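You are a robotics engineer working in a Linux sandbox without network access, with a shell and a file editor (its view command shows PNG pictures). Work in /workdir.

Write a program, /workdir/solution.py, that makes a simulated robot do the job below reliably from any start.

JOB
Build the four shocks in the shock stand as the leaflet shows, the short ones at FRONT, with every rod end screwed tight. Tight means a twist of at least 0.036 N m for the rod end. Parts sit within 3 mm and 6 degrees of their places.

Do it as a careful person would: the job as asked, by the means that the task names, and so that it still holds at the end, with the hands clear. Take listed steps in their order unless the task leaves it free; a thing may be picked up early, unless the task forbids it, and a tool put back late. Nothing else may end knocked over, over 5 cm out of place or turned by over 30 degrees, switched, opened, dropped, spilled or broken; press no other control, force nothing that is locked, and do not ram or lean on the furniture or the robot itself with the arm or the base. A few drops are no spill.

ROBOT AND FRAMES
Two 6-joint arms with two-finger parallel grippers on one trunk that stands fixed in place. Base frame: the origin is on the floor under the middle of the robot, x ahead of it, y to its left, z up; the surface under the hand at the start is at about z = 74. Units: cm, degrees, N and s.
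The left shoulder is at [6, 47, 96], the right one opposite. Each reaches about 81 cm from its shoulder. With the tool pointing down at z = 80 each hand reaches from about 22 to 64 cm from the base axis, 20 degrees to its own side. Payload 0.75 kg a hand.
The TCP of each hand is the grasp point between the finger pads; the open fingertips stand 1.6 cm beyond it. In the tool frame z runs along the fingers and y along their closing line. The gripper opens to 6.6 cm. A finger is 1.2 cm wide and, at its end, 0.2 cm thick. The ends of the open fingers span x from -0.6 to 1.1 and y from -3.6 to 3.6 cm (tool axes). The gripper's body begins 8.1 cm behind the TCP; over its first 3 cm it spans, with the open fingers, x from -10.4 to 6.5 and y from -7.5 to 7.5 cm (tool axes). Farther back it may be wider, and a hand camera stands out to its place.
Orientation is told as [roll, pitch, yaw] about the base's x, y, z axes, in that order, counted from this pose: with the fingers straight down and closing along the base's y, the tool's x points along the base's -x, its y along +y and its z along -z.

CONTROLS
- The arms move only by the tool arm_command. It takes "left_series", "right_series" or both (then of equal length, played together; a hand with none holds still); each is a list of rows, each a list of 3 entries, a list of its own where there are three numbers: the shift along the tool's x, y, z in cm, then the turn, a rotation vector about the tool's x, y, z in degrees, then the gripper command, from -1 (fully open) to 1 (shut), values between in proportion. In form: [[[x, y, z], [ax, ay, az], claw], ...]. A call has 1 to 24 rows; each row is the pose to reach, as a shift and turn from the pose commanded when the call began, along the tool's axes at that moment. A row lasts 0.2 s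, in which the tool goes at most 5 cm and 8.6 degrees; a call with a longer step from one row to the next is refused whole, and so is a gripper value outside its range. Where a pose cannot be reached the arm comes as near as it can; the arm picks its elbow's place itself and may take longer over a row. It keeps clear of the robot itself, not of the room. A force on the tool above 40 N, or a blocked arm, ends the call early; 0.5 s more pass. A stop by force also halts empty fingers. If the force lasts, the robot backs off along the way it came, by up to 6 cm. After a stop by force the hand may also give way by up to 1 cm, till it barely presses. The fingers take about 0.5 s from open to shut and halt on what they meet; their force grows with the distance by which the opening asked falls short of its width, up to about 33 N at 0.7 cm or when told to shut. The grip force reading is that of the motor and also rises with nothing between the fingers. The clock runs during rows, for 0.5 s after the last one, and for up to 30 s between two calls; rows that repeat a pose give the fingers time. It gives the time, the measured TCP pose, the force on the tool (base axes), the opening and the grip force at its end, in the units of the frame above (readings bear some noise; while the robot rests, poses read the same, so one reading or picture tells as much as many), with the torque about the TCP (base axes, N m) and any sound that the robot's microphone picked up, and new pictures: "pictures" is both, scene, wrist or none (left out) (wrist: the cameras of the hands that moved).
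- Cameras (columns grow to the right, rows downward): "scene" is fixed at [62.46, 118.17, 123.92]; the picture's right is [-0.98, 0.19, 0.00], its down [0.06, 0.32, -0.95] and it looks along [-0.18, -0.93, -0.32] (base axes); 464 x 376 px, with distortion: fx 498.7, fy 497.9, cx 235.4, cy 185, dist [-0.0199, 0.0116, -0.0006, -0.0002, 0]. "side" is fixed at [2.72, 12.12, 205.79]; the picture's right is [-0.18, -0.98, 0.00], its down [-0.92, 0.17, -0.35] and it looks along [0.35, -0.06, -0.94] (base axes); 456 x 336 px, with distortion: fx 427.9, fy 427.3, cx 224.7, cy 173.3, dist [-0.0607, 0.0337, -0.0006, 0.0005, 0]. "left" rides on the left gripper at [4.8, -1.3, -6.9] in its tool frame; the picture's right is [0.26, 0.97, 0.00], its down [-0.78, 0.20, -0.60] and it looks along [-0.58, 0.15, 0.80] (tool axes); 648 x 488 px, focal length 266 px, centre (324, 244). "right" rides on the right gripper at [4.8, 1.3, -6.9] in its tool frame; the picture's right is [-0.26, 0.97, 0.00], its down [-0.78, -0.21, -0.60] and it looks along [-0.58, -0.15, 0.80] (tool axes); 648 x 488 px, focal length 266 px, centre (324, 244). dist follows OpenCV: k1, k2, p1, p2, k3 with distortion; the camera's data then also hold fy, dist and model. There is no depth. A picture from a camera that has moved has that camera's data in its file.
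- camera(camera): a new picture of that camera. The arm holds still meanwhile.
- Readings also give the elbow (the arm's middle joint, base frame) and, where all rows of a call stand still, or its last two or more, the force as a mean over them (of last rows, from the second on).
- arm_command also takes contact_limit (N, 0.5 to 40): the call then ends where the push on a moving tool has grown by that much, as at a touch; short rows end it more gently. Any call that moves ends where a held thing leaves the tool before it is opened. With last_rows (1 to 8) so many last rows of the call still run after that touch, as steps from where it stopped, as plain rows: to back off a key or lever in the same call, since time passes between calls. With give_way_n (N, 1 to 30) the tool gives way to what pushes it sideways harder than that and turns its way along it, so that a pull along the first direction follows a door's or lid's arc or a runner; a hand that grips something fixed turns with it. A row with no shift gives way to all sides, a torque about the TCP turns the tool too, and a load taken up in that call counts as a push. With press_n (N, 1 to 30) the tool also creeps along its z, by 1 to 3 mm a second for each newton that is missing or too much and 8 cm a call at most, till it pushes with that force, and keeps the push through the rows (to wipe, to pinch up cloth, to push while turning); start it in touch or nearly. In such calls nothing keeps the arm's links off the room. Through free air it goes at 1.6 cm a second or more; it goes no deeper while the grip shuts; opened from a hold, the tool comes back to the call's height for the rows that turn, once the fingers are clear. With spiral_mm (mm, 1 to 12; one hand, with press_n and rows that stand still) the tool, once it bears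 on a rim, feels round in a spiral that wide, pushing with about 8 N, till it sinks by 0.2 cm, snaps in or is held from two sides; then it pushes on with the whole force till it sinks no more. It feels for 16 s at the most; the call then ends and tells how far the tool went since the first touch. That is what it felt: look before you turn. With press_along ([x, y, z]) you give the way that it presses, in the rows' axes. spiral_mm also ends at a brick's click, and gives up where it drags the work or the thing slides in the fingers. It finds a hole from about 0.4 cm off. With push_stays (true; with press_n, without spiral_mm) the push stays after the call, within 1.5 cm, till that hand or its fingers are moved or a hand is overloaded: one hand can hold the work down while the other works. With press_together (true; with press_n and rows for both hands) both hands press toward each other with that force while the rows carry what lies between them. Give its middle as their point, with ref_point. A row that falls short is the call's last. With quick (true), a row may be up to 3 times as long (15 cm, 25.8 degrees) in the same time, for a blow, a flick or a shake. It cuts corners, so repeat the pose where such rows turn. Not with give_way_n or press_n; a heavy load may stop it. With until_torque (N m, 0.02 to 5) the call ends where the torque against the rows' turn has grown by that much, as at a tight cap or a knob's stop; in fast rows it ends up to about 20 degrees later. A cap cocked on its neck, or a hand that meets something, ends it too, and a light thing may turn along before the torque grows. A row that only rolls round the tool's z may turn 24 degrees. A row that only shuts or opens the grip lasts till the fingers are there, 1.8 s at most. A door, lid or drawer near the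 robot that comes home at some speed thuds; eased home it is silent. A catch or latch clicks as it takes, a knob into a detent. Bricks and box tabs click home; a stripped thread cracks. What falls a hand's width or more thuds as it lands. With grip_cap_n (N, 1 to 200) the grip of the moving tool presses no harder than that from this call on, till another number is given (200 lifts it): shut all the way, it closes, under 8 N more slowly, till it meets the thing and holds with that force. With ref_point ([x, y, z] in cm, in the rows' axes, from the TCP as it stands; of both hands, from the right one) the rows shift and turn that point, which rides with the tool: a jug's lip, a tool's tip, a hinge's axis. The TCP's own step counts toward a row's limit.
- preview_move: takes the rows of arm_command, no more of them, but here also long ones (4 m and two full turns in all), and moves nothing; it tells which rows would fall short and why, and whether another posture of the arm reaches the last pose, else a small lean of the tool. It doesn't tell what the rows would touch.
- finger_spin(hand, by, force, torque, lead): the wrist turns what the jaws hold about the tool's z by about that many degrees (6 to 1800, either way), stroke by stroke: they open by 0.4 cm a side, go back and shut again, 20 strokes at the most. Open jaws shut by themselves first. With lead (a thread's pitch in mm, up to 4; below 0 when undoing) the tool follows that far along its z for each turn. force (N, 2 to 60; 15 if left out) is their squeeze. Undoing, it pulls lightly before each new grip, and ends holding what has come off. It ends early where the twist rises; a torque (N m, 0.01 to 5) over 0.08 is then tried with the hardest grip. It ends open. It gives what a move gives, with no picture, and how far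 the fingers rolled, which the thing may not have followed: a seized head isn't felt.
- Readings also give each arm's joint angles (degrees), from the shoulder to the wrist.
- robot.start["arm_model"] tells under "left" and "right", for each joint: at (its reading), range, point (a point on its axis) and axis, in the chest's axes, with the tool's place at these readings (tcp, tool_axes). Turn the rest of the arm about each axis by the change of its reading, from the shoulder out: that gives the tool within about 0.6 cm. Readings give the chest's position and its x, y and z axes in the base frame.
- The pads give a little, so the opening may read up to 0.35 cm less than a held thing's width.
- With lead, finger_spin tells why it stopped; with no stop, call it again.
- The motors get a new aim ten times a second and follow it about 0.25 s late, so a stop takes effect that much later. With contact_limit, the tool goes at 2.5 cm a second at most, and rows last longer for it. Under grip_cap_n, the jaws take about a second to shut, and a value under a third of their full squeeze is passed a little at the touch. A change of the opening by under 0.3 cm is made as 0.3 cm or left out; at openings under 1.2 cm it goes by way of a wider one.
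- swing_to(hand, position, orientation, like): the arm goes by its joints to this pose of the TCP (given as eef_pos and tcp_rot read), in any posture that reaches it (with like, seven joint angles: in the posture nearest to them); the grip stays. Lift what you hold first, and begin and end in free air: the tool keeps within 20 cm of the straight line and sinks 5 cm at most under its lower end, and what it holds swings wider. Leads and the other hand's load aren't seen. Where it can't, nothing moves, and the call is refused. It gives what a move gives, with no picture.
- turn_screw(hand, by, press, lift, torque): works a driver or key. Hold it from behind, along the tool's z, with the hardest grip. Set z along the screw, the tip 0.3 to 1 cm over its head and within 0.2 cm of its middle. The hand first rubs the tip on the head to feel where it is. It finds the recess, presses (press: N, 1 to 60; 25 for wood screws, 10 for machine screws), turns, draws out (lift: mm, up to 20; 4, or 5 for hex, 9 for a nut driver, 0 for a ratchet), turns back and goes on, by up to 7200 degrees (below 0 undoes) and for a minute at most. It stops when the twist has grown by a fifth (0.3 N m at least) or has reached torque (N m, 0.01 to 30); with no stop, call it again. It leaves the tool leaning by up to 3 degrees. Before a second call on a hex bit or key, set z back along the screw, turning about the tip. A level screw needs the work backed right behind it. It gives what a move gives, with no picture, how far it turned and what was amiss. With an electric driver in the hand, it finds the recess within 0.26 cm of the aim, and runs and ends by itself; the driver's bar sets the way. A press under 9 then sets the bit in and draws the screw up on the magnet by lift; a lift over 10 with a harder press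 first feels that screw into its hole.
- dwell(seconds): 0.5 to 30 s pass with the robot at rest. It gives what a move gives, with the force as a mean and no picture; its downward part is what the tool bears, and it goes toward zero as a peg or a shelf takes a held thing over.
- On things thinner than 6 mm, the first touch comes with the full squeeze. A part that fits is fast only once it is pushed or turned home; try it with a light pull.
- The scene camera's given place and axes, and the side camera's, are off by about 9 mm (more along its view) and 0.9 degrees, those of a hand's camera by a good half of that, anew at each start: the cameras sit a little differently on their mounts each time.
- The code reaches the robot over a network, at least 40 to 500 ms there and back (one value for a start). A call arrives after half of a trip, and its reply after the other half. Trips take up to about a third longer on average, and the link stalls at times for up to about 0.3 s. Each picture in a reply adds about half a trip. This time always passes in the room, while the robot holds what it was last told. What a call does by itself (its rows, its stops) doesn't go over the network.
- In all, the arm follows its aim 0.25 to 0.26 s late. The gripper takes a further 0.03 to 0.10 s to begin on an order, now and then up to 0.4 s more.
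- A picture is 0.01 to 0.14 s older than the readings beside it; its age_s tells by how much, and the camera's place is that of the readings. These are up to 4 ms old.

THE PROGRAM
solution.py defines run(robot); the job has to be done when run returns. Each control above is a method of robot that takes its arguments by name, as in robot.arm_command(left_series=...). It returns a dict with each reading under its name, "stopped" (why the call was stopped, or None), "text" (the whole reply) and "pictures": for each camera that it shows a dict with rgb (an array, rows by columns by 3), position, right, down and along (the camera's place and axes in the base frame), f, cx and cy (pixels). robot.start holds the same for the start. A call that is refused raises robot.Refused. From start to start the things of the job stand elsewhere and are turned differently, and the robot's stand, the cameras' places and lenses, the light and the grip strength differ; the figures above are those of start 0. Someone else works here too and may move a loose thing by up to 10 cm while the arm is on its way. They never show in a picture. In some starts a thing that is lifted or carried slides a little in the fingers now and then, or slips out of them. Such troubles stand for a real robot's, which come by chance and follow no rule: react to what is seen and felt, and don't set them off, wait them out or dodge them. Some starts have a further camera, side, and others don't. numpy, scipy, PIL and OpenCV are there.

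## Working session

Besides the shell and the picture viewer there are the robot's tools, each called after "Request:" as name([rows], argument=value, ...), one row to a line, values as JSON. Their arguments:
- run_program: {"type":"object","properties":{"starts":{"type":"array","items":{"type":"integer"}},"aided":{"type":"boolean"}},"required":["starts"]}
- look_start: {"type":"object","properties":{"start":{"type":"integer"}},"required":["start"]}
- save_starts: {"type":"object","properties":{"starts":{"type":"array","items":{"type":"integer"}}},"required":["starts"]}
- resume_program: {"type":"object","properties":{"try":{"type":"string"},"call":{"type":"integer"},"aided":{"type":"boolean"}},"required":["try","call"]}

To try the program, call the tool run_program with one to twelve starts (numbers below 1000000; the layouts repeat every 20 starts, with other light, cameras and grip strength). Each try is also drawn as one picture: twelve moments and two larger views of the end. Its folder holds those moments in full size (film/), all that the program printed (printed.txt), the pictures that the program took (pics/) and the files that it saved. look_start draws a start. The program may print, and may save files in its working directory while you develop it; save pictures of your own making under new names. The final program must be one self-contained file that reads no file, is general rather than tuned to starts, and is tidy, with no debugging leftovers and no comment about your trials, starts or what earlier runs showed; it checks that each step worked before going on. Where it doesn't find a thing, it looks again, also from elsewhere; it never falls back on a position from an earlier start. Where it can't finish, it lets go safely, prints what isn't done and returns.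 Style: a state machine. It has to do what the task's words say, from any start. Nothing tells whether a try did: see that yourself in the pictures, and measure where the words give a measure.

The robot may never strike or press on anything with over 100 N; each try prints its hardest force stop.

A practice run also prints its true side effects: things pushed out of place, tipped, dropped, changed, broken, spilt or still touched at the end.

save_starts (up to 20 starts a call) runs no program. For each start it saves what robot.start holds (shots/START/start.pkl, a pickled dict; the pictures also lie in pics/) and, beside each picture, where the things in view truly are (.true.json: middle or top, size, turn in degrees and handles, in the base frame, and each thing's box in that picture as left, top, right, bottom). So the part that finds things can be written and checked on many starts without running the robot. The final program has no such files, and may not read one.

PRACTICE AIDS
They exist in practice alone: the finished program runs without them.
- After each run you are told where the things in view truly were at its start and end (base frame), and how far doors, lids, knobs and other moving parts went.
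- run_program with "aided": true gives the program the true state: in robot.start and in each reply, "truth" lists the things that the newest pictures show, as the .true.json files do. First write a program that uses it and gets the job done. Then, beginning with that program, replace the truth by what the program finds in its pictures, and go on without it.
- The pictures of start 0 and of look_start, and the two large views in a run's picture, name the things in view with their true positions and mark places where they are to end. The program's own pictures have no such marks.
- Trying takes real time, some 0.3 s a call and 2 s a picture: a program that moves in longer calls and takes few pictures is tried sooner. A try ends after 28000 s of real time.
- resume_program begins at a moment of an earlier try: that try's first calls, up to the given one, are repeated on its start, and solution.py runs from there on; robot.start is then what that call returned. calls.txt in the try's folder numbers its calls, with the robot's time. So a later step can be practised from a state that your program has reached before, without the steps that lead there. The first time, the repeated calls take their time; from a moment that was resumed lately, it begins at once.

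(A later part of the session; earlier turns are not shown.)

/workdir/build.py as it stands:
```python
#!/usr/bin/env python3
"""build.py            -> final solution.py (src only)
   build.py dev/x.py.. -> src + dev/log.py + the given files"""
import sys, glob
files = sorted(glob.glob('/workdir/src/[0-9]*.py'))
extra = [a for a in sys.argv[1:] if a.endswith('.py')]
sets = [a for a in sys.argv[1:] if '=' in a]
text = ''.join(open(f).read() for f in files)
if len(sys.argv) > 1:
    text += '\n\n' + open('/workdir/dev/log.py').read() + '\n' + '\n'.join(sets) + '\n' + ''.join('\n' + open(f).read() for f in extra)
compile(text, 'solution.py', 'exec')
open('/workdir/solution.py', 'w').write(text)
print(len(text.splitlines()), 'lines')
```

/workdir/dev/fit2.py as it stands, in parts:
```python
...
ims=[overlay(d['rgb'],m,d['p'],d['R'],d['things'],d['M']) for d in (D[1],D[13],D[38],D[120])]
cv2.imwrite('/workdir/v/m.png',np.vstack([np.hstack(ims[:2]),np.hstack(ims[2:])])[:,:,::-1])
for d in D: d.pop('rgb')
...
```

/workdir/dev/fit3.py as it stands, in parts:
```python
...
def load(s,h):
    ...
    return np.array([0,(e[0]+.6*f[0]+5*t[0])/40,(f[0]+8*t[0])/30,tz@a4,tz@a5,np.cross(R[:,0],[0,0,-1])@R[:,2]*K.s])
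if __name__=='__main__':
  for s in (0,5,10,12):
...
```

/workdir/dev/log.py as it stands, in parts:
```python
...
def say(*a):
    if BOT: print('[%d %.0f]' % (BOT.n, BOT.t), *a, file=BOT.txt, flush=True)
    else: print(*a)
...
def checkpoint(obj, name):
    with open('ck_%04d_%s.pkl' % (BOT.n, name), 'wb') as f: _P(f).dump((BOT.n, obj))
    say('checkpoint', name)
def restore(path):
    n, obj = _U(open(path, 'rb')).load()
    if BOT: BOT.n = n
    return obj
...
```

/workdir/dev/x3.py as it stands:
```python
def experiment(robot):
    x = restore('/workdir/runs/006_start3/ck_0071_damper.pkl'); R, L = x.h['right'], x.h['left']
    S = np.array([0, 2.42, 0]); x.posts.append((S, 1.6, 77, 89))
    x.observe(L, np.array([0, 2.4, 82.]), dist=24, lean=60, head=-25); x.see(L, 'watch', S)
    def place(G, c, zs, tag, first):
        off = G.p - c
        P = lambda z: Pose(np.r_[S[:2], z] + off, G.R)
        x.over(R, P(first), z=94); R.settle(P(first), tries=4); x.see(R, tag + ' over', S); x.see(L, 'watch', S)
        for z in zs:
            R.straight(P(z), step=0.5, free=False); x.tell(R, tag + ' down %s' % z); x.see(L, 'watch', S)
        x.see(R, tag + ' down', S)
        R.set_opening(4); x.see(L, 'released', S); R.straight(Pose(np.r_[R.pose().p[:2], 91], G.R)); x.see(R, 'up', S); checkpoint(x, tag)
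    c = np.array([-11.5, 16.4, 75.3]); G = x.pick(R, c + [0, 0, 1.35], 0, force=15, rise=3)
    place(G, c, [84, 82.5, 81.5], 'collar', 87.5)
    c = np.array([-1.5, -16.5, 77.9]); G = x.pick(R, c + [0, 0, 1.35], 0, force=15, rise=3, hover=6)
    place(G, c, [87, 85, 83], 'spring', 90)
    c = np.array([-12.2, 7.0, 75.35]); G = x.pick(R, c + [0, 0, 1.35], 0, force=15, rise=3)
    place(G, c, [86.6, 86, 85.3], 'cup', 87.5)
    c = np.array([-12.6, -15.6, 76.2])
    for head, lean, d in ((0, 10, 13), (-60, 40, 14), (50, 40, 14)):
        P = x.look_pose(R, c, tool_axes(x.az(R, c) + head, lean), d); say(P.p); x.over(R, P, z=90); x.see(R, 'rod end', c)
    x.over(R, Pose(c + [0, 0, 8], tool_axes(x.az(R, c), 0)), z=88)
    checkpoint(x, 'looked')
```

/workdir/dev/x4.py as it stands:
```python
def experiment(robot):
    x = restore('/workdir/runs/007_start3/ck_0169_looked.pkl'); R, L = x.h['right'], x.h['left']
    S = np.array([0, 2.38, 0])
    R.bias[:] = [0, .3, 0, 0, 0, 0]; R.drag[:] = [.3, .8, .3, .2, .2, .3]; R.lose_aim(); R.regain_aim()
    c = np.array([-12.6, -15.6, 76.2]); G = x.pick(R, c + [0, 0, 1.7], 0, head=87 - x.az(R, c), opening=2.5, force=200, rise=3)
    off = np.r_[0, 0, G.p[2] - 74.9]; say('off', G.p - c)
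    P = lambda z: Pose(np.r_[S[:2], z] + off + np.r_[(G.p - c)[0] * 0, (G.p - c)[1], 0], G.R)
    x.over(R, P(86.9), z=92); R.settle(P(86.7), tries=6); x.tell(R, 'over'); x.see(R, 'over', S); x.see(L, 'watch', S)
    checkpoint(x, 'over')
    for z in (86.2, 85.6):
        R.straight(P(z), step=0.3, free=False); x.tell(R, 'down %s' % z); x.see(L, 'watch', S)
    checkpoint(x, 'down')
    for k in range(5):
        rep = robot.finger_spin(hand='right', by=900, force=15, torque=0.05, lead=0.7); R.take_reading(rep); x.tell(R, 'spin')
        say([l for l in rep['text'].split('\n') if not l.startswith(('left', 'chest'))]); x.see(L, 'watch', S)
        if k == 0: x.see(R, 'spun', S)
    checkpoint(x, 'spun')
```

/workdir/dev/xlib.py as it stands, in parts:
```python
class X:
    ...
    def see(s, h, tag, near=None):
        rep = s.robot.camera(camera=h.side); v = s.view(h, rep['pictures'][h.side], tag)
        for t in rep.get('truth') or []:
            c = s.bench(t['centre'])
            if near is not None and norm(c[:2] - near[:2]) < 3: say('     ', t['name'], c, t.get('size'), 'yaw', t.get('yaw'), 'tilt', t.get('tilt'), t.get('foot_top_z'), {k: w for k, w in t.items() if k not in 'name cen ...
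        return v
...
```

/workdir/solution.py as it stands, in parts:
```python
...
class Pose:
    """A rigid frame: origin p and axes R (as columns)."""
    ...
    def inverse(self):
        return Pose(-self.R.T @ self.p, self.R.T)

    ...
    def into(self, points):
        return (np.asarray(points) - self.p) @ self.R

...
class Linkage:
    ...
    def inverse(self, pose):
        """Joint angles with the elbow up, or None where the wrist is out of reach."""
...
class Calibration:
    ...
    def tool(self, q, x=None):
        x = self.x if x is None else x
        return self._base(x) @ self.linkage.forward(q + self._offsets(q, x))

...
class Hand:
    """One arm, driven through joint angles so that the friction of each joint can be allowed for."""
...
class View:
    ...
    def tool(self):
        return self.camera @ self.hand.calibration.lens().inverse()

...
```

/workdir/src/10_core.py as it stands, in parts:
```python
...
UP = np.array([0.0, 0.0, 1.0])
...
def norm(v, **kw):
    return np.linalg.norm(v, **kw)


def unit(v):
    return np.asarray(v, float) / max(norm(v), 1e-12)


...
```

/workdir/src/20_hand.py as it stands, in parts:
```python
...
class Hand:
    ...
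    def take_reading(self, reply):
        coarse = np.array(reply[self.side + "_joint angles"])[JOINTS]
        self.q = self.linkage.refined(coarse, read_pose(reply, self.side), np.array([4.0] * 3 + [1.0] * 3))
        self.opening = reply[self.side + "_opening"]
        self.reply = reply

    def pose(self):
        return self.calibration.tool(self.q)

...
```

View /workdir/v/n.png

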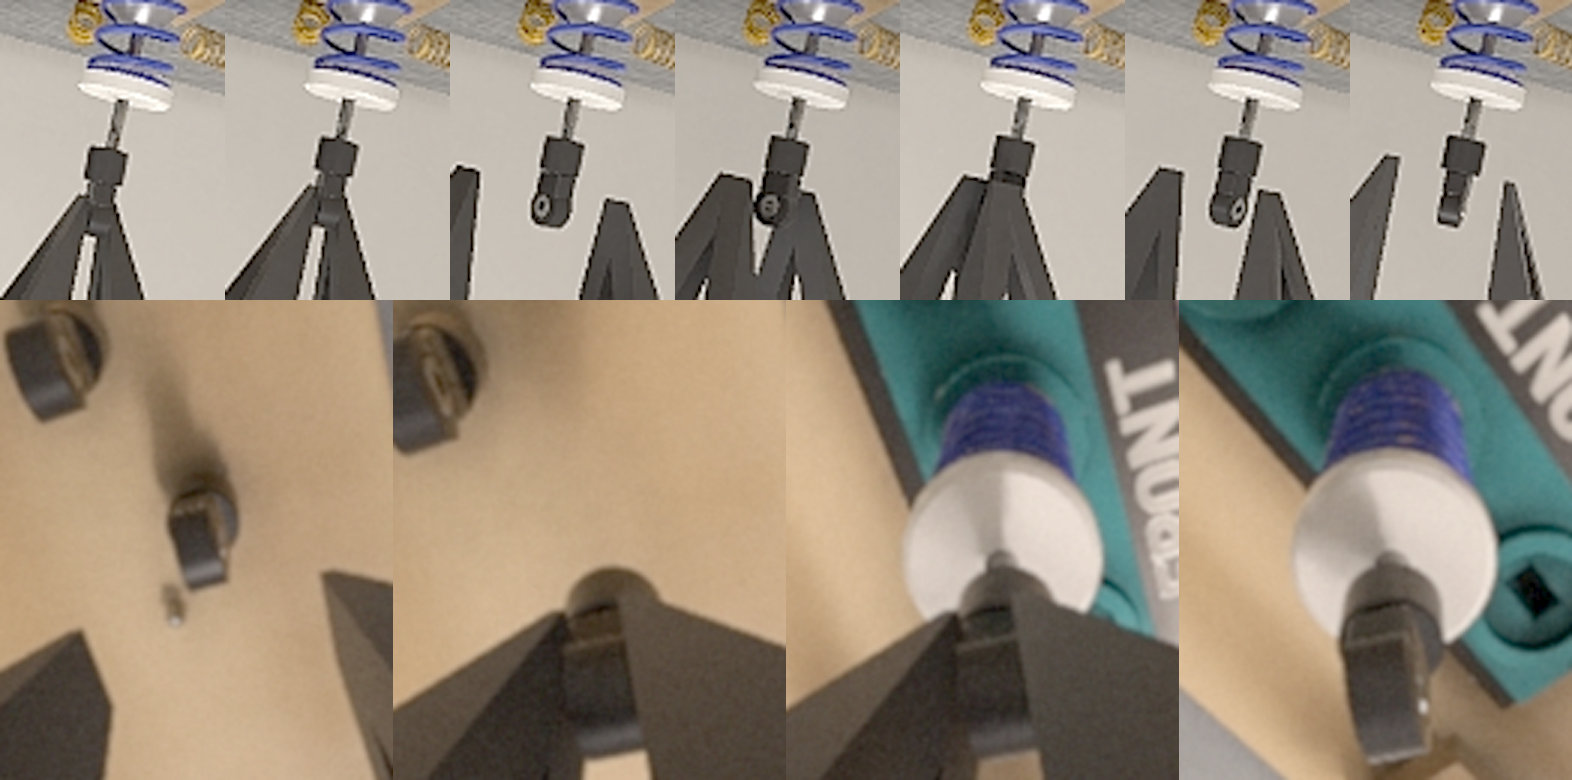

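```bash
cd /workdir; cat > dev/rd.py <<'EOF'
import pickle
def readlog(d):
    out=[]; f=open(d+'/log.pkl','rb')
    while True:
        try: out.append(pickle.load(f))
        except EOFError: return out
EOF
python3 - <<'EOF'
import sys; sys.path.insert(0,'dev')
from rd import *
for n,name,kw,rep in readlog('runs/008_start3'):
    if n in (173,189,196,197,195): print(n,name,len(rep.get('truth',[])),[(t['name'],'box' in t) for t in rep.get('truth',[])], [k for k in rep if not k.startswith(('left','right'))])
EOF
cat runs/008_start3/printed.txt | head; ls runs/008_start3 runs/008_start3/film
```

```text
173 camera 16 [('short damper', False), ('spring collar', False), ('short spring', False), ('spring cup', False), ('short damper', False), ('spring collar', False), ('short spring', False), ('spring cup', False), ('long damper', False), ('spring collar', False), ('long spring', False), ('spring cup', False), ('long damper', False), ('spring collar', False), ('long spring', False), ('spring cup', False)] ['stopped', 'text', 'taken', 'truth', 'pictures']
189 camera 16 [('short damper', False), ('spring collar', False), ('short spring', False), ('spring cup', False), ('short damper', False), ('spring collar', False), ('short spring', False), ('spring cup', False), ('long damper', False), ('spring collar', False), ('long spring', False), ('spring cup', False), ('long damper', False), ('spring collar', False), ('long spring', False), ('spring cup', False)] ['stopped', 'text', 'taken', 'truth', 'pictures']
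195 finger_spin 16 [('short damper', False), ('spring collar', False), ('short spring', False), ('spring cup', False), ('short damper', False), ('spring collar', False), ('short spring', False), ('spring cup', False), ('long damper', False), ('spring collar', False), ('long spring', False), ('spring cup', False), ('long damper', False), ('spring collar', False), ('long spring', False), ('spring cup', False)] ['stopped', 'text', 't', 'chest position', 'chest axes', 'fingers rolled', 'strokes', 'truth', 'pictures']
196 camera 16 [('short damper', False), ('spring collar', False), ('short spring', False), ('spring cup', False), ('short damper', False), ('spring collar', False), ('short spring', False), ('spring cup', False), ('long damper', False), ('spring collar', False), ('long spring', False), ('spring cup', False), ('long damper', False), ('spring collar', False), ('long spring', False), ('spring cup', False)] ['stopped', 'text', 'taken', 'truth', 'pictures']
197 camera 16 [('short damper', False), ('spring collar', False), ('short spring', False), ('spring cup', False), ('short damper', False), ('spring collar', False), ('short spring', False), ('spring cup', False), ('long damper', False), ('spring collar', False), ('long spring', False), ('spring cup', False), ('long damper', False), ('spring collar', False), ('long spring', False), ('spring cup', False)] ['stopped', 'text', 'taken', 'truth', 'pictures']
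runs/008_start3:
calls.txt
ck_0190_over.pkl
ck_0194_down.pkl
ck_0205_spun.pkl
film
film.png
log.pkl
log.txt
p
pics
printed.txt
solution.py
views.pkl

runs/008_start3/film:
00_122s.png
01_139s.png
02_149s.png
03_169s.png
04_192s.png
05_203s.png
06_228s.png
07_240s.png
08_267s.png
09_314s.png
10_334s.png
11_388s.png
```

```bash
cd /workdir; cat > dev/x5.py <<'EOF'
def experiment(robot):
    x = restore('/workdir/runs/008_start3/ck_0194_down.pkl'); R, L = x.h['right'], x.h['left']
    S = np.array([0, 2.38, 0])
    def roll(a, n, claw, dz=0, **kw):
        rows = [[[0, 0, dz * (k + 1) / n], [0, 0, a * (k + 1) / n], claw] for k in range(n)]
        q0 = R.q[5]; R.take_reading(robot.arm_command(right_series=rows, **kw)); r = R.reply
        say('roll %.0f got %.1f' % (a, R.q[5] - q0), 'q6 %.1f' % R.q[5], R.pose().p, 'Tz', r['right_torque'][2], 'F', r['right_contact_force'], 'open', r['right_opening'], r['right_finger_force'], {a: b for a, b in r.items() if not a.startswith(('left', 'right', 'chest')) and a not in ('text', 'pictures', 'truth', 't') and b},
            [t['yaw'] for t in r['truth'] if 'damper' in t['name'] and t['centre'][0] < 46])
        return r['stopped']
    done = False
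    for stroke in range(20):
        for k in range(2):
            if roll(90, 6, 1, 0.0175, until_torque=0.12): done = True; break
        if done: break
        roll(0, 1, 0.4); roll(-180, 8, 0.4); roll(0, 1, 1)
        if stroke % 3 == 0: x.see(L, 'watch')
    x.see(L, 'watch'); checkpoint(x, 'seated')
    for k in range(25):
        roll(3, 1, 1)
    x.see(L, 'watch')
EOF
python3 build.py dev/xlib.py dev/x5.py
```

```text
777 lines
```

Request:
resume_program(try="runs/008_start3", call=194, aided=true)

```text
start 3: the program ran to its end; ended at 424 s after 92 calls; force stops 0; side effects: shock end0 is still touched; picture: runs/009_start3/film.png
truly, at the start (base frame, cm): short damper middle [51.5, 1.2, 80.4], turned -90.0 degrees; spring collar middle [29.6, 12.1, 75.3], turned 47.0 degrees; short spring middle [58.9, -21.3, 75.2], turned -93.0 degrees; spring cup middle [32.8, -9.8, 75.3], turned -76.0 degrees; short damper middle [51.5, 12.2, 80.4], turned -65.0 degrees; spring collar middle [26.1, 21.2, 74.4], turned 105.0 degrees; short spring middle [43.5, -33.3, 77.9], turned -90.0 degrees; spring cup middle [39.2, -38.3, 75.3], turned -21.0 degrees; long damper middle [51.5, -4.3, 81.2], turned -110.0 degrees; spring collar middle [33.5, -0.4, 75.3], turned -90.0 degrees; long spring middle [60.1, -51.5, 75.2], turned 67.0 degrees; spring cup middle [29.3, -24.4, 75.3], turned 8.0 degrees; long damper middle [51.5, 6.7, 81.2], turned -80.0 degrees; spring collar middle [39.6, 24.3, 74.4], turned 128.0 degrees; long spring middle [49.2, -54.0, 75.3], turned 6.0 degrees; spring cup middle [29.5, -17.0, 75.3], turned -177.0 degrees
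truly, at the end (base frame, cm): short damper middle [45.1, -14.3, 81.2], turned -102.0 degrees; spring collar middle [29.6, 12.1, 75.3], turned 47.0 degrees; short spring middle [58.9, -21.3, 75.2], turned -93.0 degrees; spring cup middle [45.1, -14.3, 84.4], turned -87.0 degrees; short damper middle [51.5, 12.2, 80.4], turned -65.0 degrees; spring collar middle [26.1, 21.2, 74.4], turned 105.0 degrees; short spring middle [45.1, -14.4, 81.3], turned -117.0 degrees; spring cup middle [39.2, -38.3, 75.3], turned -21.0 degrees; long damper middle [51.5, -4.3, 81.2], turned -110.0 degrees; spring collar middle [41.1, -2.1, 75.3], turned -89.0 degrees; long spring middle [60.1, -51.5, 75.2], turned 67.0 degrees; spring cup middle [29.3, -24.4, 75.3], turned 8.0 degrees; long damper middle [51.5, 6.7, 81.2], turned -80.0 degrees; spring collar middle [39.6, 24.3, 74.4], turned 128.0 degrees; long spring middle [49.2, -54.0, 75.3], turned 6.0 degrees; spring cup middle [29.5, -17.0, 75.3], turned -177.0 degrees
```

```bash
cd /workdir; grep -v 'view watch' runs/009_start3/log.txt | cut -c1-220
```

```text
[195 294] roll 90 got 89.4 q6 36.1 [ 0.04  2.25 88.93] Tz 0.06 F [-6.6, -5.8, 1.8] open 0.58 33.1 {} [-90.0]
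[196 296] roll 90 got 89.9 q6 126.0 [ 0.07  2.26 88.92] Tz 0.08 F [-2.3, -2.3, 3.4] open 0.58 32.7 {} [-90.0]
[197 297] roll 0 got 0.5 q6 126.5 [ 0.05  2.25 88.69] Tz 0.12 F [-2.0, -2.1, 0.9] open 1.98 0.1 {} [-91.0]
[198 299] roll -180 got -179.0 q6 -52.5 [ 0.02  2.22 88.66] Tz -0.07 F [-0.5, -0.9, 1.6] open 1.98 0.1 {} [-91.0]
[199 300] roll 0 got -0.8 q6 -53.3 [ 0.06  2.26 88.66] Tz -0.08 F [3.6, 3.1, 4.4] open 0.58 33.1 {} [-90.0]
[201 303] roll 90 got 89.4 q6 36.1 [ 0.02  2.24 88.64] Tz 0.11 F [-4.3, -3.9, 0.0] open 0.58 33.0 {} [-94.0]
[202 305] roll 90 got 89.9 q6 126.0 [ 0.04  2.28 88.59] Tz 0.1 F [-5.3, -4.8, -0.3] open 0.58 32.8 {} [-95.0]
[203 306] roll 0 got 0.6 q6 126.6 [ 0.06  2.23 88.58] Tz 0.04 F [-3.3, -2.3, 1.3] open 1.98 0.1 {} [-95.0]
[204 308] roll -180 got -179.1 q6 -52.5 [-0.08  2.21 88.5 ] Tz -0.07 F [-3.9, -2.6, 0.1] open 1.98 0.0 {} [-95.0]
[205 309] roll 0 got -0.8 q6 -53.3 [-0.07  2.22 88.51] Tz -0.09 F [-5.4, -4.8, 0.4] open 0.58 33.6 {} [-94.0]
[206 311] roll 90 got 89.2 q6 35.9 [ 0.01  2.28 88.47] Tz 0.09 F [1.3, 1.5, 1.5] open 0.58 33.3 {} [-97.0]
[207 313] roll 90 got 90.2 q6 126.2 [ 0.03  2.3  88.44] Tz 0.09 F [4.9, 3.1, 2.2] open 0.58 33.3 {} [-94.0]
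[208 314] roll 0 got 0.5 q6 126.7 [ 0.06  2.27 88.44] Tz 0.06 F [3.4, 3.1, 1.3] open 1.98 0.1 {} [-94.0]
[209 316] roll -180 got -179.2 q6 -52.5 [-0.08  2.21 88.39] Tz -0.06 F [-1.4, -1.3, 0.1] open 1.98 0.1 {} [-94.0]
[210 317] roll 0 got -0.7 q6 -53.2 [ 0.01  2.22 88.47] Tz -0.08 F [-1.6, -1.3, 1.1] open 0.58 32.8 {} [-93.0]
[211 320] roll 90 got 89.3 q6 36.1 [ 0.04  2.26 88.46] Tz 0.04 F [-0.6, -1.3, 1.1] open 0.58 33.3 {} [-97.0]
[212 322] roll 90 got 90.3 q6 126.4 [ 0.    2.31 88.44] Tz 0.08 F [-1.1, -0.7, 0.1] open 0.58 32.6 {} [-96.0]
[213 323] roll 0 got 0.3 q6 126.7 [ 0.03  2.27 88.43] Tz 0.05 F [1.0, -0.6, 1.4] open 1.98 0.0 {} [-95.0]
[214 325] roll -180 got -179.3 q6 -52.6 [-0.03  2.26 88.41] Tz -0.08 F [-2.9, -1.3, 0.7] open 1.98 0.0 {} [-95.0]
[215 326] roll 0 got -0.4 q6 -53.0 [ 0.01  2.23 88.42] Tz -0.07 F [2.0, 1.4, 2.1] open 0.58 33.0 {} [-95.0]
[217 329] roll 90 got 89.2 q6 36.2 [-0.01  2.28 88.4 ] Tz 0.06 F [-3.6, -2.5, -0.3] open 0.58 32.8 {} [-97.0]
[218 331] roll 90 got 90.4 q6 126.6 [-0.05  2.31 88.37] Tz 0.06 F [-5.1, -4.6, -0.1] open 0.58 32.8 {} [-92.0]
[219 332] roll 0 got 0.0 q6 126.6 [-0.03  2.26 88.37] Tz 0.0 F [-3.7, -3.3, 0.1] open 1.98 0.1 {} [-91.0]
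[220 334] roll -180 got -179.2 q6 -52.6 [ 0.04  2.31 88.35] Tz -0.02 F [0.4, 1.1, 1.0] open 1.98 0.0 {} [-91.0]
[221 335] roll 0 got -0.4 q6 -53.0 [ 0.06  2.28 88.36] Tz -0.07 F [0.1, 1.0, 2.1] open 0.58 33.3 {} [-91.0]
[222 339] roll 90 got 89.4 q6 36.5 [ 0.05  2.27 88.35] Tz 0.11 F [1.2, -0.3, 0.8] open 0.58 32.8 {} [-91.0]
[223 340] roll 90 got 89.6 q6 126.0 [ 0.03  2.24 88.32] Tz 0.05 F [-5.0, -4.4, 0.6] open 0.58 33.0 {} [-93.0]
[224 342] roll 0 got 0.5 q6 126.5 [ 0.03  2.28 88.22] Tz 0.07 F [3.8, 2.6, 1.3] open 1.98 0.1 {} [-93.0]
[225 344] roll -180 got -179.1 q6 -52.6 [-0.05  2.2  88.21] Tz -0.09 F [-1.5, -1.5, 0.2] open 1.98 0.1 {} [-93.0]
[226 345] roll 0 got -0.6 q6 -53.2 [-0.05  2.17 88.21] Tz -0.04 F [-2.4, -1.1, 1.1] open 1.08 33.1 {} [-93.0]
[227 348] roll 90 got 89.6 q6 36.3 [-0.1   2.37 88.19] Tz 0.1 F [0.9, 0.3, 1.2] open 1.01 33.5 {} [-97.0]
[228 350] roll 90 got 89.6 q6 125.9 [-0.03  2.4  88.2 ] Tz 0.05 F [1.7, 2.0, 0.6] open 1.01 32.6 {} [-93.0]
[229 351] roll 0 got 0.5 q6 126.4 [-0.01  2.34 88.21] Tz 0.1 F [-1.7, -1.4, -0.3] open 2.02 0.1 {} [-93.0]
[230 353] roll -180 got -178.9 q6 -52.5 [-0.07  2.3  88.2 ] Tz -0.05 F [-0.1, 0.6, 1.4] open 2.02 0.0 {} [-93.0]
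[231 354] roll 0 got -0.7 q6 -53.2 [-0.07  2.32 88.19] Tz -0.04 F [0.6, 1.1, 0.9] open 1.01 33.1 {} [-93.0]
[233 357] roll 90 got 89.6 q6 36.4 [-0.07  2.35 88.18] Tz 0.1 F [2.1, 1.7, -0.1] open 1.01 33.6 {} [-96.0]
[234 359] roll 90 got 89.8 q6 126.2 [-0.02  2.35 88.17] Tz 0.1 F [3.6, 2.7, 2.1] open 1.01 32.5 {} [-90.0]
[235 360] roll 0 got 0.5 q6 126.7 [ 0.02  2.33 88.16] Tz 0.04 F [2.2, 3.1, 0.8] open 2.02 0.1 {} [-90.0]
[236 362] roll -180 got -179.3 q6 -52.6 [-0.14  2.25 88.11] Tz -0.07 F [-0.1, 1.0, 1.1] open 2.02 0.1 {} [-90.0]
[237 363] roll 0 got -0.7 q6 -53.3 [-0.14  2.29 88.11] Tz -0.08 F [-3.3, -3.3, 0.0] open 1.01 32.6 {} [-90.0]
[238 366] roll 90 got 89.3 q6 36.0 [-0.12  2.35 88.09] Tz 0.09 F [0.0, 0.1, 1.4] open 1.01 33.0 {} [-96.0]
[239 368] roll 90 got 90.1 q6 126.1 [-0.09  2.33 88.09] Tz 0.07 F [-2.4, -3.3, 0.1] open 1.01 32.7 {} [-90.0]
[240 369] roll 0 got 0.3 q6 126.4 [-0.08  2.39 88.06] Tz 0.07 F [4.2, 3.5, 1.2] open 2.02 0.1 {} [-90.0]
[241 372] roll -180 got -178.8 q6 -52.4 [-0.09  2.23 88.06] Tz -0.06 F [-2.6, -2.3, -0.7] open 2.02 0.1 {} [-90.0]
[242 372] roll 0 got -0.7 q6 -53.1 [-0.09  2.22 88.06] Tz -0.06 F [0.5, 1.0, 0.1] open 1.01 33.1 {} [-90.0]
[243 376] roll 90 got 89.4 q6 36.3 [-0.06  2.39 88.14] Tz 0.12 F [1.3, 2.3, 0.6] open 1.01 32.9 {} [-97.0]
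[244 377] roll 90 got 89.8 q6 126.1 [-0.    2.38 88.08] Tz 0.08 F [4.1, 3.9, 1.0] open 1.01 32.4 {} [-93.0]
[245 378] roll 0 got 0.5 q6 126.5 [-0.02  2.31 88.06] Tz 0.09 F [-2.0, -1.5, -0.3] open 2.02 0.0 {} [-93.0]
[246 381] roll -180 got -179.5 q6 -53.0 [-0.07  2.29 88.03] Tz -0.1 F [2.1, 1.9, 0.8] open 2.02 0.0 {} [-93.0]
[247 382] roll 0 got -0.0 q6 -53.0 [-0.08  2.3  88.03] Tz -0.03 F [-4.2, -2.2, -0.6] open 1.01 32.8 {} [-93.0]
[249 385] roll 90 got 89.2 q6 36.2 [-0.06  2.36 88.04] Tz 0.09 F [-3.0, -4.0, 1.3] open 1.01 33.3 {} [-96.0]
[250 387] roll 90 got 89.8 q6 126.0 [-0.02  2.39 88.03] Tz 0.13 F [3.8, 3.0, 0.5] open 1.01 32.5 {} [-91.0]
[251 388] roll 0 got 0.5 q6 126.5 [ 0.01  2.34 88.02] Tz 0.05 F [3.3, 2.1, 0.6] open 2.02 0.1 {} [-91.0]
[252 390] roll -180 got -179.1 q6 -52.6 [-0.04  2.3  88.01] Tz -0.02 F [1.7, 0.4, 0.0] open 2.02 0.1 {} [-91.0]
[253 391] roll 0 got -0.4 q6 -53.0 [-0.05  2.31 88.01] Tz -0.02 F [-0.1, 1.3, 0.7] open 1.01 33.0 {} [-91.0]
[254 394] roll 90 got 89.3 q6 36.3 [-0.03  2.38 87.97] Tz 0.09 F [2.6, 1.4, 1.5] open 1.01 32.5 {} [-96.0]
[255 396] roll 90 got 89.8 q6 126.2 [-0.02  2.32 87.97] Tz 0.07 F [-2.3, -0.7, 0.2] open 1.01 33.2 {} [-93.0]
[256 397] roll 0 got 0.7 q6 126.8 [ 0.03  2.28 87.97] Tz 0.08 F [-1.4, -1.6, 0.4] open 2.02 0.1 {} [-94.0]
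[257 399] roll -180 got -179.3 q6 -52.5 [-0.05  2.3  87.93] Tz -0.02 F [1.6, 1.6, 0.6] open 2.02 0.1 {} [-94.0]
[258 400] roll 0 got -0.7 q6 -53.1 [-0.08  2.31 87.93] Tz -0.11 F [0.7, 0.9, 1.0] open 1.01 32.6 {} [-93.0]
[259 402] stopped: stopped in row 4 (right hand): the torque grew by the amount asked; the commanded pose is now the measured one
[259 402] roll 90 got 36.0 q6 -17.1 [-0.03  2.33 87.93] Tz -0.02 F [4.6, 3.1, 2.1] open 1.04 32.8 {'stopped': 'stopped in row 4 (right hand): the torque grew by the amount asked; the commanded pose is now the measured on
[260 402] checkpoint seated
[261 403] roll 3 got 2.4 q6 -14.7 [-0.05  2.32 87.93] Tz 0.23 F [0.5, -0.5, 0.1] open 1.04 33.4 {} [-100.0]
[262 404] roll 3 got 2.7 q6 -12.0 [-0.05  2.32 87.93] Tz 0.4 F [0.4, -1.5, -0.3] open 1.04 33.1 {} [-102.0]
[263 405] roll 3 got 2.7 q6 -9.3 [-0.04  2.31 87.93] Tz 0.37 F [0.6, -1.5, -0.1] open 1.08 32.7 {} [-102.0]
[264 405] roll 3 got 3.1 q6 -6.2 [-0.03  2.31 87.94] Tz 0.43 F [0.3, -1.1, 0.2] open 1.08 33.2 {} [-102.0]
[265 406] roll 3 got 3.0 q6 -3.2 [-0.03  2.32 87.94] Tz 0.36 F [-0.1, -1.8, 0.1] open 1.12 33.3 {} [-102.0]
[266 407] roll 3 got 3.2 q6 0.0 [-0.05  2.33 87.94] Tz 0.37 F [0.6, -0.1, 1.7] open 1.15 33.3 {} [-102.0]
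[267 408] roll 3 got 3.0 q6 3.0 [-0.08  2.34 87.94] Tz 0.37 F [0.3, 0.1, 0.6] open 1.15 32.7 {} [-102.0]
[268 409] roll 3 got 2.9 q6 5.9 [-0.12  2.33 87.94] Tz 0.34 F [-5.2, -4.2, 1.3] open 1.15 33.5 {} [-102.0]
[269 410] roll 3 got 3.2 q6 9.1 [-0.13  2.32 87.95] Tz 0.31 F [-5.2, -4.7, 0.3] open 1.19 33.1 {} [-101.0]
[270 410] roll 3 got 2.9 q6 12.0 [-0.16  2.3  87.95] Tz 0.33 F [-4.1, -2.5, 0.0] open 1.19 33.0 {} [-101.0]
[271 411] roll 3 got 2.8 q6 14.8 [-0.13  2.4  87.92] Tz 0.33 F [1.2, -0.4, 1.7] open 1.19 33.3 {} [-101.0]
[272 412] roll 3 got 3.3 q6 18.2 [-0.15  2.38 87.93] Tz 0.17 F [1.3, 0.6, 0.2] open 1.15 32.9 {} [-98.0]
[273 413] roll 3 got 2.8 q6 20.9 [-0.17  2.38 87.92] Tz 0.3 F [-1.1, -1.7, 0.5] open 1.15 33.2 {} [-100.0]
[274 414] roll 3 got 2.7 q6 23.7 [-0.21  2.4  87.93] Tz 0.42 F [-2.6, -1.6, 0.0] open 1.15 32.5 {} [-101.0]
[275 415] roll 3 got 3.7 q6 27.3 [-0.2   2.43 87.93] Tz 0.23 F [2.4, 1.9, 2.9] open 1.12 32.9 {} [-99.0]
[276 416] roll 3 got 2.8 q6 30.1 [-0.22  2.43 87.94] Tz 0.1 F [1.8, 2.2, 1.7] open 1.04 33.3 {} [-97.0]
[277 416] roll 3 got 3.0 q6 33.1 [-0.22  2.45 87.94] Tz 0.17 F [1.0, 0.2, 0.9] open 1.04 32.7 {} [-98.0]
[278 417] roll 3 got 2.8 q6 35.9 [-0.21  2.46 87.95] Tz 0.23 F [1.3, 0.6, 0.6] open 1.04 32.8 {} [-98.0]
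[279 418] roll 3 got 3.1 q6 39.0 [-0.24  2.45 87.96] Tz 0.19 F [-0.5, 0.0, 0.1] open 1.01 32.6 {} [-99.0]
[280 420] roll 3 got 3.0 q6 42.0 [-0.22  2.47 87.97] Tz 0.25 F [2.3, 1.5, 1.6] open 1.04 33.0 {} [-99.0]
[281 420] roll 3 got 3.0 q6 45.1 [-0.22  2.47 87.96] Tz 0.22 F [-1.8, -2.1, 0.2] open 1.01 32.8 {} [-99.0]
[282 421] roll 3 got 2.7 q6 47.8 [-0.22  2.52 87.94] Tz 0.41 F [4.9, 4.9, 5.2] open 1.01 32.9 {} [-101.0]
[283 422] roll 3 got 2.7 q6 50.5 [-0.27  2.53 87.94] Tz 0.48 F [0.3, 0.5, 1.3] open 1.01 33.2 {} [-102.0]
[284 423] roll 3 got 3.3 q6 53.7 [-0.37  2.55 87.93] Tz 0.43 F [-4.8, -2.6, 0.5] open 1.01 33.1 {} [-102.0]
[285 424] roll 3 got 3.0 q6 56.7 [-0.33  2.65 87.92] Tz 0.46 F [3.5, 3.9, 3.3] open 0.97 33.2 {} [-102.0]
[286 424] end; real 261 s, cpu 1 s
```

```bash
cd /workdir
cat > dev/off.py <<'EOF'
import sys,glob,pickle,time,os; sys.path.insert(0,'/workdir/dev')
from rd import readlog
exec(''.join(open(f).read() for f in sorted(glob.glob('/workdir/src/[0-9]*.py'))))
np.set_printoptions(precision=2,suppress=True,linewidth=200)
class Rb: pass
def start_of(s):
    rb=Rb(); rb.start=pickle.load(open(f'/workdir/shots/{s%20}/start.pkl','rb')); return rb
def loadviews(d):
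    out=[]; f=open(d+'/views.pkl','rb')
    while True:
        try: out.append(pickle.load(f))
        except EOFError: return out
def img(d,n,side): return cv2.imread('%s/p/%04d_%s.png'%(d,n,side))[:,:,::-1].copy()
def proj(cam,P):
    X=cam.into(P); return X[...,:2]/np.maximum(X[...,2:],.3)*265.9+[323.5,243.5]
class Zoom:
    def __init__(s,im,box,k,gamma=.6):
        s.b,s.k=np.array(box),k
        z=cv2.resize(im[box[1]:box[3],box[0]:box[2]].astype(np.uint8),None,fx=k,fy=k,interpolation=cv2.INTER_CUBIC); s.im=np.ascontiguousarray((255*(z/255.)**gamma).astype(np.uint8))
    def xy(s,uv): return np.rint(np.clip(((np.asarray(uv)+.5-s.b[:2])*s.k-.5)*8,-1e6,1e6)).astype(np.int32)
    def dots(s,uv,c=(0,255,0),r=1):
        for p in s.xy(uv).reshape(-1,2): cv2.circle(s.im,tuple(map(int,p)),int(r*8),c,-1,cv2.LINE_AA,3)
    def hull(s,uv,c=(0,255,0)): cv2.polylines(s.im,[cv2.convexHull(s.xy(uv))],True,c,1,cv2.LINE_AA,3)
    def line(s,uv,c=(0,255,0),closed=False): cv2.polylines(s.im,[s.xy(uv)],closed,c,1,cv2.LINE_AA,3)
    def text(s,t): cv2.putText(s.im,t,(3,12),0,.42,(255,255,0),1,cv2.LINE_AA)
def sheet(ims,cols,out='/workdir/v/m.png'):
    ims=[getattr(i,'im',i) for i in ims]; h=max(i.shape[0] for i in ims); w=max(i.shape[1] for i in ims)
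    W=np.zeros((h*((len(ims)+cols-1)//cols),w*cols,3),np.uint8)
    for k,i in enumerate(ims): W[k//cols*h:k//cols*h+i.shape[0],k%cols*w:k%cols*w+i.shape[1]]=i
    cv2.imwrite(out,W[:,:,::-1])
EOF
cat > dev/g1.py <<'EOF'
exec(open('/workdir/dev/off.py').read())
h=Hand(start_of(3),'right'); S=[]
for d in ('006','007','008'):
    d='/workdir/runs/%s_start3'%d; V={v['n']:v for v in loadviews(d)}; x=[v['x'] for v in V.values() if v['side']=='right'][-1]
    for n,name,kw,rep in readlog(d):
        if 'right_eef_pos' in rep: h.take_reading(rep)
        if n in V and V[n]['side']=='left' and V[n]['ok'] and n>40:
            cam=h.calibration.tool(h.q,x).inverse()@Pose(V[n]['p'],V[n]['R']); S.append((d,n,cam,h.opening))
pickle.dump([(d,n,c.p,c.R,o) for d,n,c,o in S],open('/workdir/dev/grip.pkl','wb'))
for d,n,c,o in S: print(n,c.p,o)
EOF
python3 dev/g1.py
```

```text
46 [ 3.4  16.04 -9.39] 0.0
51 [ 4.24 18.88  0.77] 0.0
60 [ 3.69 19.17 -0.32] 0.0
62 [ 2.87 19.15 -1.2 ] 0.0
64 [ 2.31 19.15 -2.  ] 0.0
66 [ 2.15 19.09 -2.47] 0.0
68 [ 2.2  19.16 -2.52] 4.0
75 [-6.06 19.66 11.24] 4.0
92 [-16.69  14.48   8.47] 0.0
94 [-16.87  14.27   4.26] 0.0
96 [-16.95  14.31   2.96] 0.0
98 [-17.02  14.46   2.  ] 0.0
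101 [-17.5   14.28   1.74] 4.0
120 [-4.14 23.23  4.89] 1.98
122 [-4.33 23.46  1.52] 1.94
124 [-4.56 23.34 -0.13] 1.91
126 [-4.34 23.49 -2.38] 1.91
129 [-4.48 23.44 -2.37] 4.0
148 [-16.23  17.55   1.31] 2.56
150 [-16.47  17.42   0.  ] 2.56
152 [-16.3   17.55  -0.26] 2.56
154 [-16.32  17.53  -1.2 ] 2.56
157 [-16.32  17.5   -1.16] 3.96
190 [-22.8    6.05   1.44] 0.58
192 [-22.69   6.12   1.31] 0.58
194 [-22.72   6.1    1.41] 0.58
196 [-18.89  13.84   1.55] 5.33
199 [-12.94  19.58   1.51] 3.31
201 [13.13 19.33  1.58] 1.33
203 [18.96 13.49  1.73] 3.31
205 [22.36  5.91  1.69] 3.31
```

```bash
cd /workdir; cat > dev/g2.py <<'EOF'
exec(open('/workdir/dev/off.py').read())
G={n:(d,Pose(p,R),o) for d,n,p,R,o in pickle.load(open('/workdir/dev/grip.pkl','rb'))}
def rect(n,axis,val,ur,zr,k):
    d,cam,o=G[n]; u,z=np.meshgrid(np.arange(*ur,1/k),np.arange(*zr,1/k))
    P=np.stack([np.full_like(u,val),u,z] if axis==0 else [u,np.full_like(u,val),z],-1); uv=proj(cam,P).astype(np.float32)
    im=cv2.remap(img(d,n,'left'),uv[...,0],uv[...,1],cv2.INTER_CUBIC); im=(255*(im/255.)**.5).astype(np.uint8)
    for a in range(int(np.ceil(ur[0])),int(ur[1])+1):
        for b in range(int(np.ceil(zr[0])),int(zr[1])+1):
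            cv2.circle(im,(int((a-ur[0])*k),int((b-zr[0])*k)),1,(0,255,0) if a%5 and b%5 else (255,0,0),-1)
        if a%2==0: cv2.putText(im,str(a),(int((a-ur[0])*k)-4,im.shape[0]-4),0,.35,(0,0,255))
    for b in range(int(np.ceil(zr[0])),int(zr[1])+1,2): cv2.putText(im,str(b),(0,int((b-zr[0])*k)+4),0,.35,(0,0,255))
    cv2.putText(im,'%d %s=%.1f op %.2f'%(n,'xy'[axis],val,o),(30,12),0,.45,(255,255,0))
    return im
if __name__=='__main__':
    sheet([rect(126,1,0.95,(-13,9),(-20,3),30),rect(122,1,0.95,(-13,9),(-20,3),30),rect(194,0,-1,(-11,11),(-20,3),30),rect(205,0,1.5,(-11,11),(-20,3),30)],2)
EOF
python3 dev/g2.py
```

```text
(no output)
```

View /workdir/v/m.png

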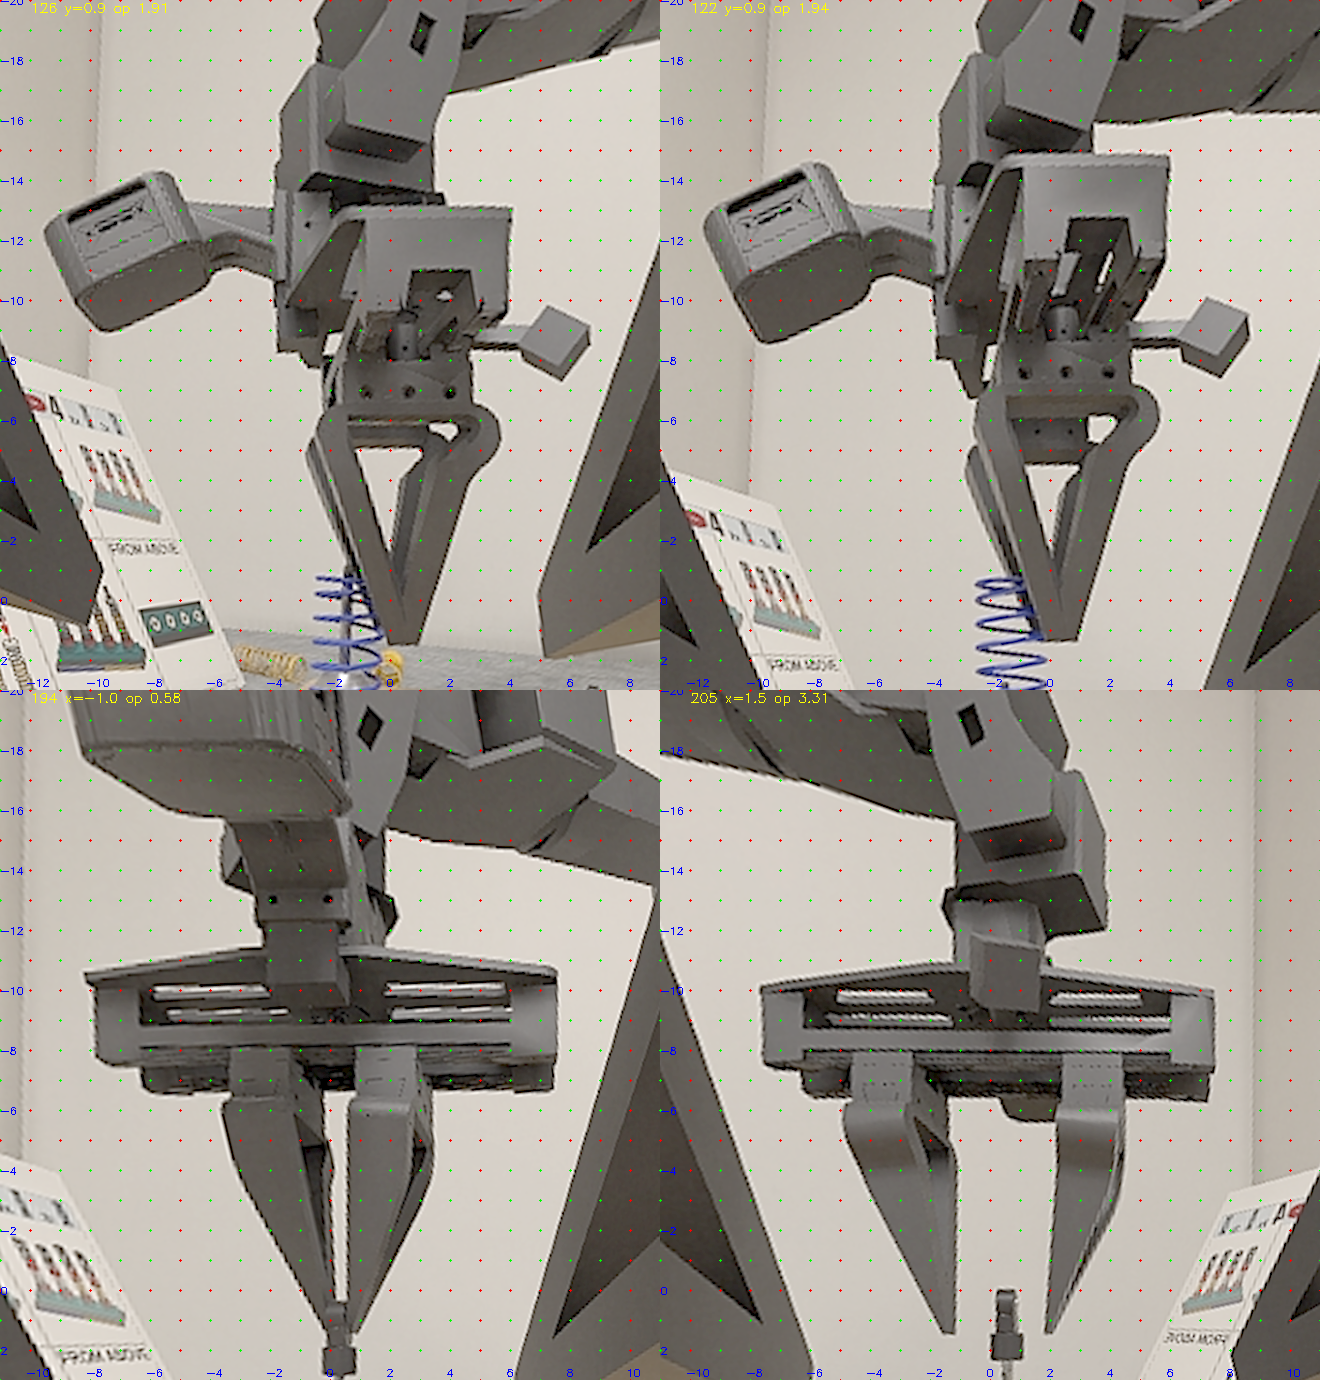

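```bash
cd /workdir; cat > dev/g3.py <<'EOF'
exec(open('/workdir/dev/off.py').read())
def side(d,n,c,w,zr,k,step=.5):
    d='/workdir/runs/%s'%d; v=[v for v in loadviews(d) if v['n']==n][0]; cam=Pose(v['p'],v['R'])
    a=unit(np.cross(np.r_[c,0]-cam.p,UP)); u,z=np.meshgrid(np.arange(-w,w,1/k),np.arange(zr[1],zr[0],-1/k))
    P=np.r_[c,0]+u[...,None]*a+z[...,None]*UP; uv=proj(cam,P).astype(np.float32)
    im=cv2.remap(img(d,n,v['side']),uv[...,0],uv[...,1],cv2.INTER_CUBIC); im=(255*(im/255.)**.6).astype(np.uint8)
    for b in np.arange(np.ceil(zr[0]),zr[1],step):
        for x in np.arange(-2,2.1,step): cv2.circle(im,(int((x+w)*k),int((zr[1]-b)*k)),1,(0,255,0) if x%1 or b%1 else (255,0,0),-1)
        if b%1==0: cv2.putText(im,'%d'%b,(0,int((zr[1]-b)*k)+4),0,.4,(0,0,255))
    cv2.putText(im,'%d cam z %.1f d %.1f'%(n,cam.p[2],norm(cam.p[:2]-c)),(30,12),0,.45,(255,255,0))
    return im
if __name__=='__main__':
    Z=(74.5,90.5)
    sheet([side('006_start3',60,[0,2.3],2.2,Z,65),side('006_start3',68,[0,2.45],2.2,Z,65),side('006_start3',60,[6.5,12.5],2.2,Z,65),side('007_start3',148,[0,2.35],2.2,Z,65),side('008_start3',196,[0,2.4],2.2,Z,65),side('009_start3',260,[0,2.4],2.2,Z,65)],6)
EOF
python3 dev/g3.py
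```

```text
(no output)
```

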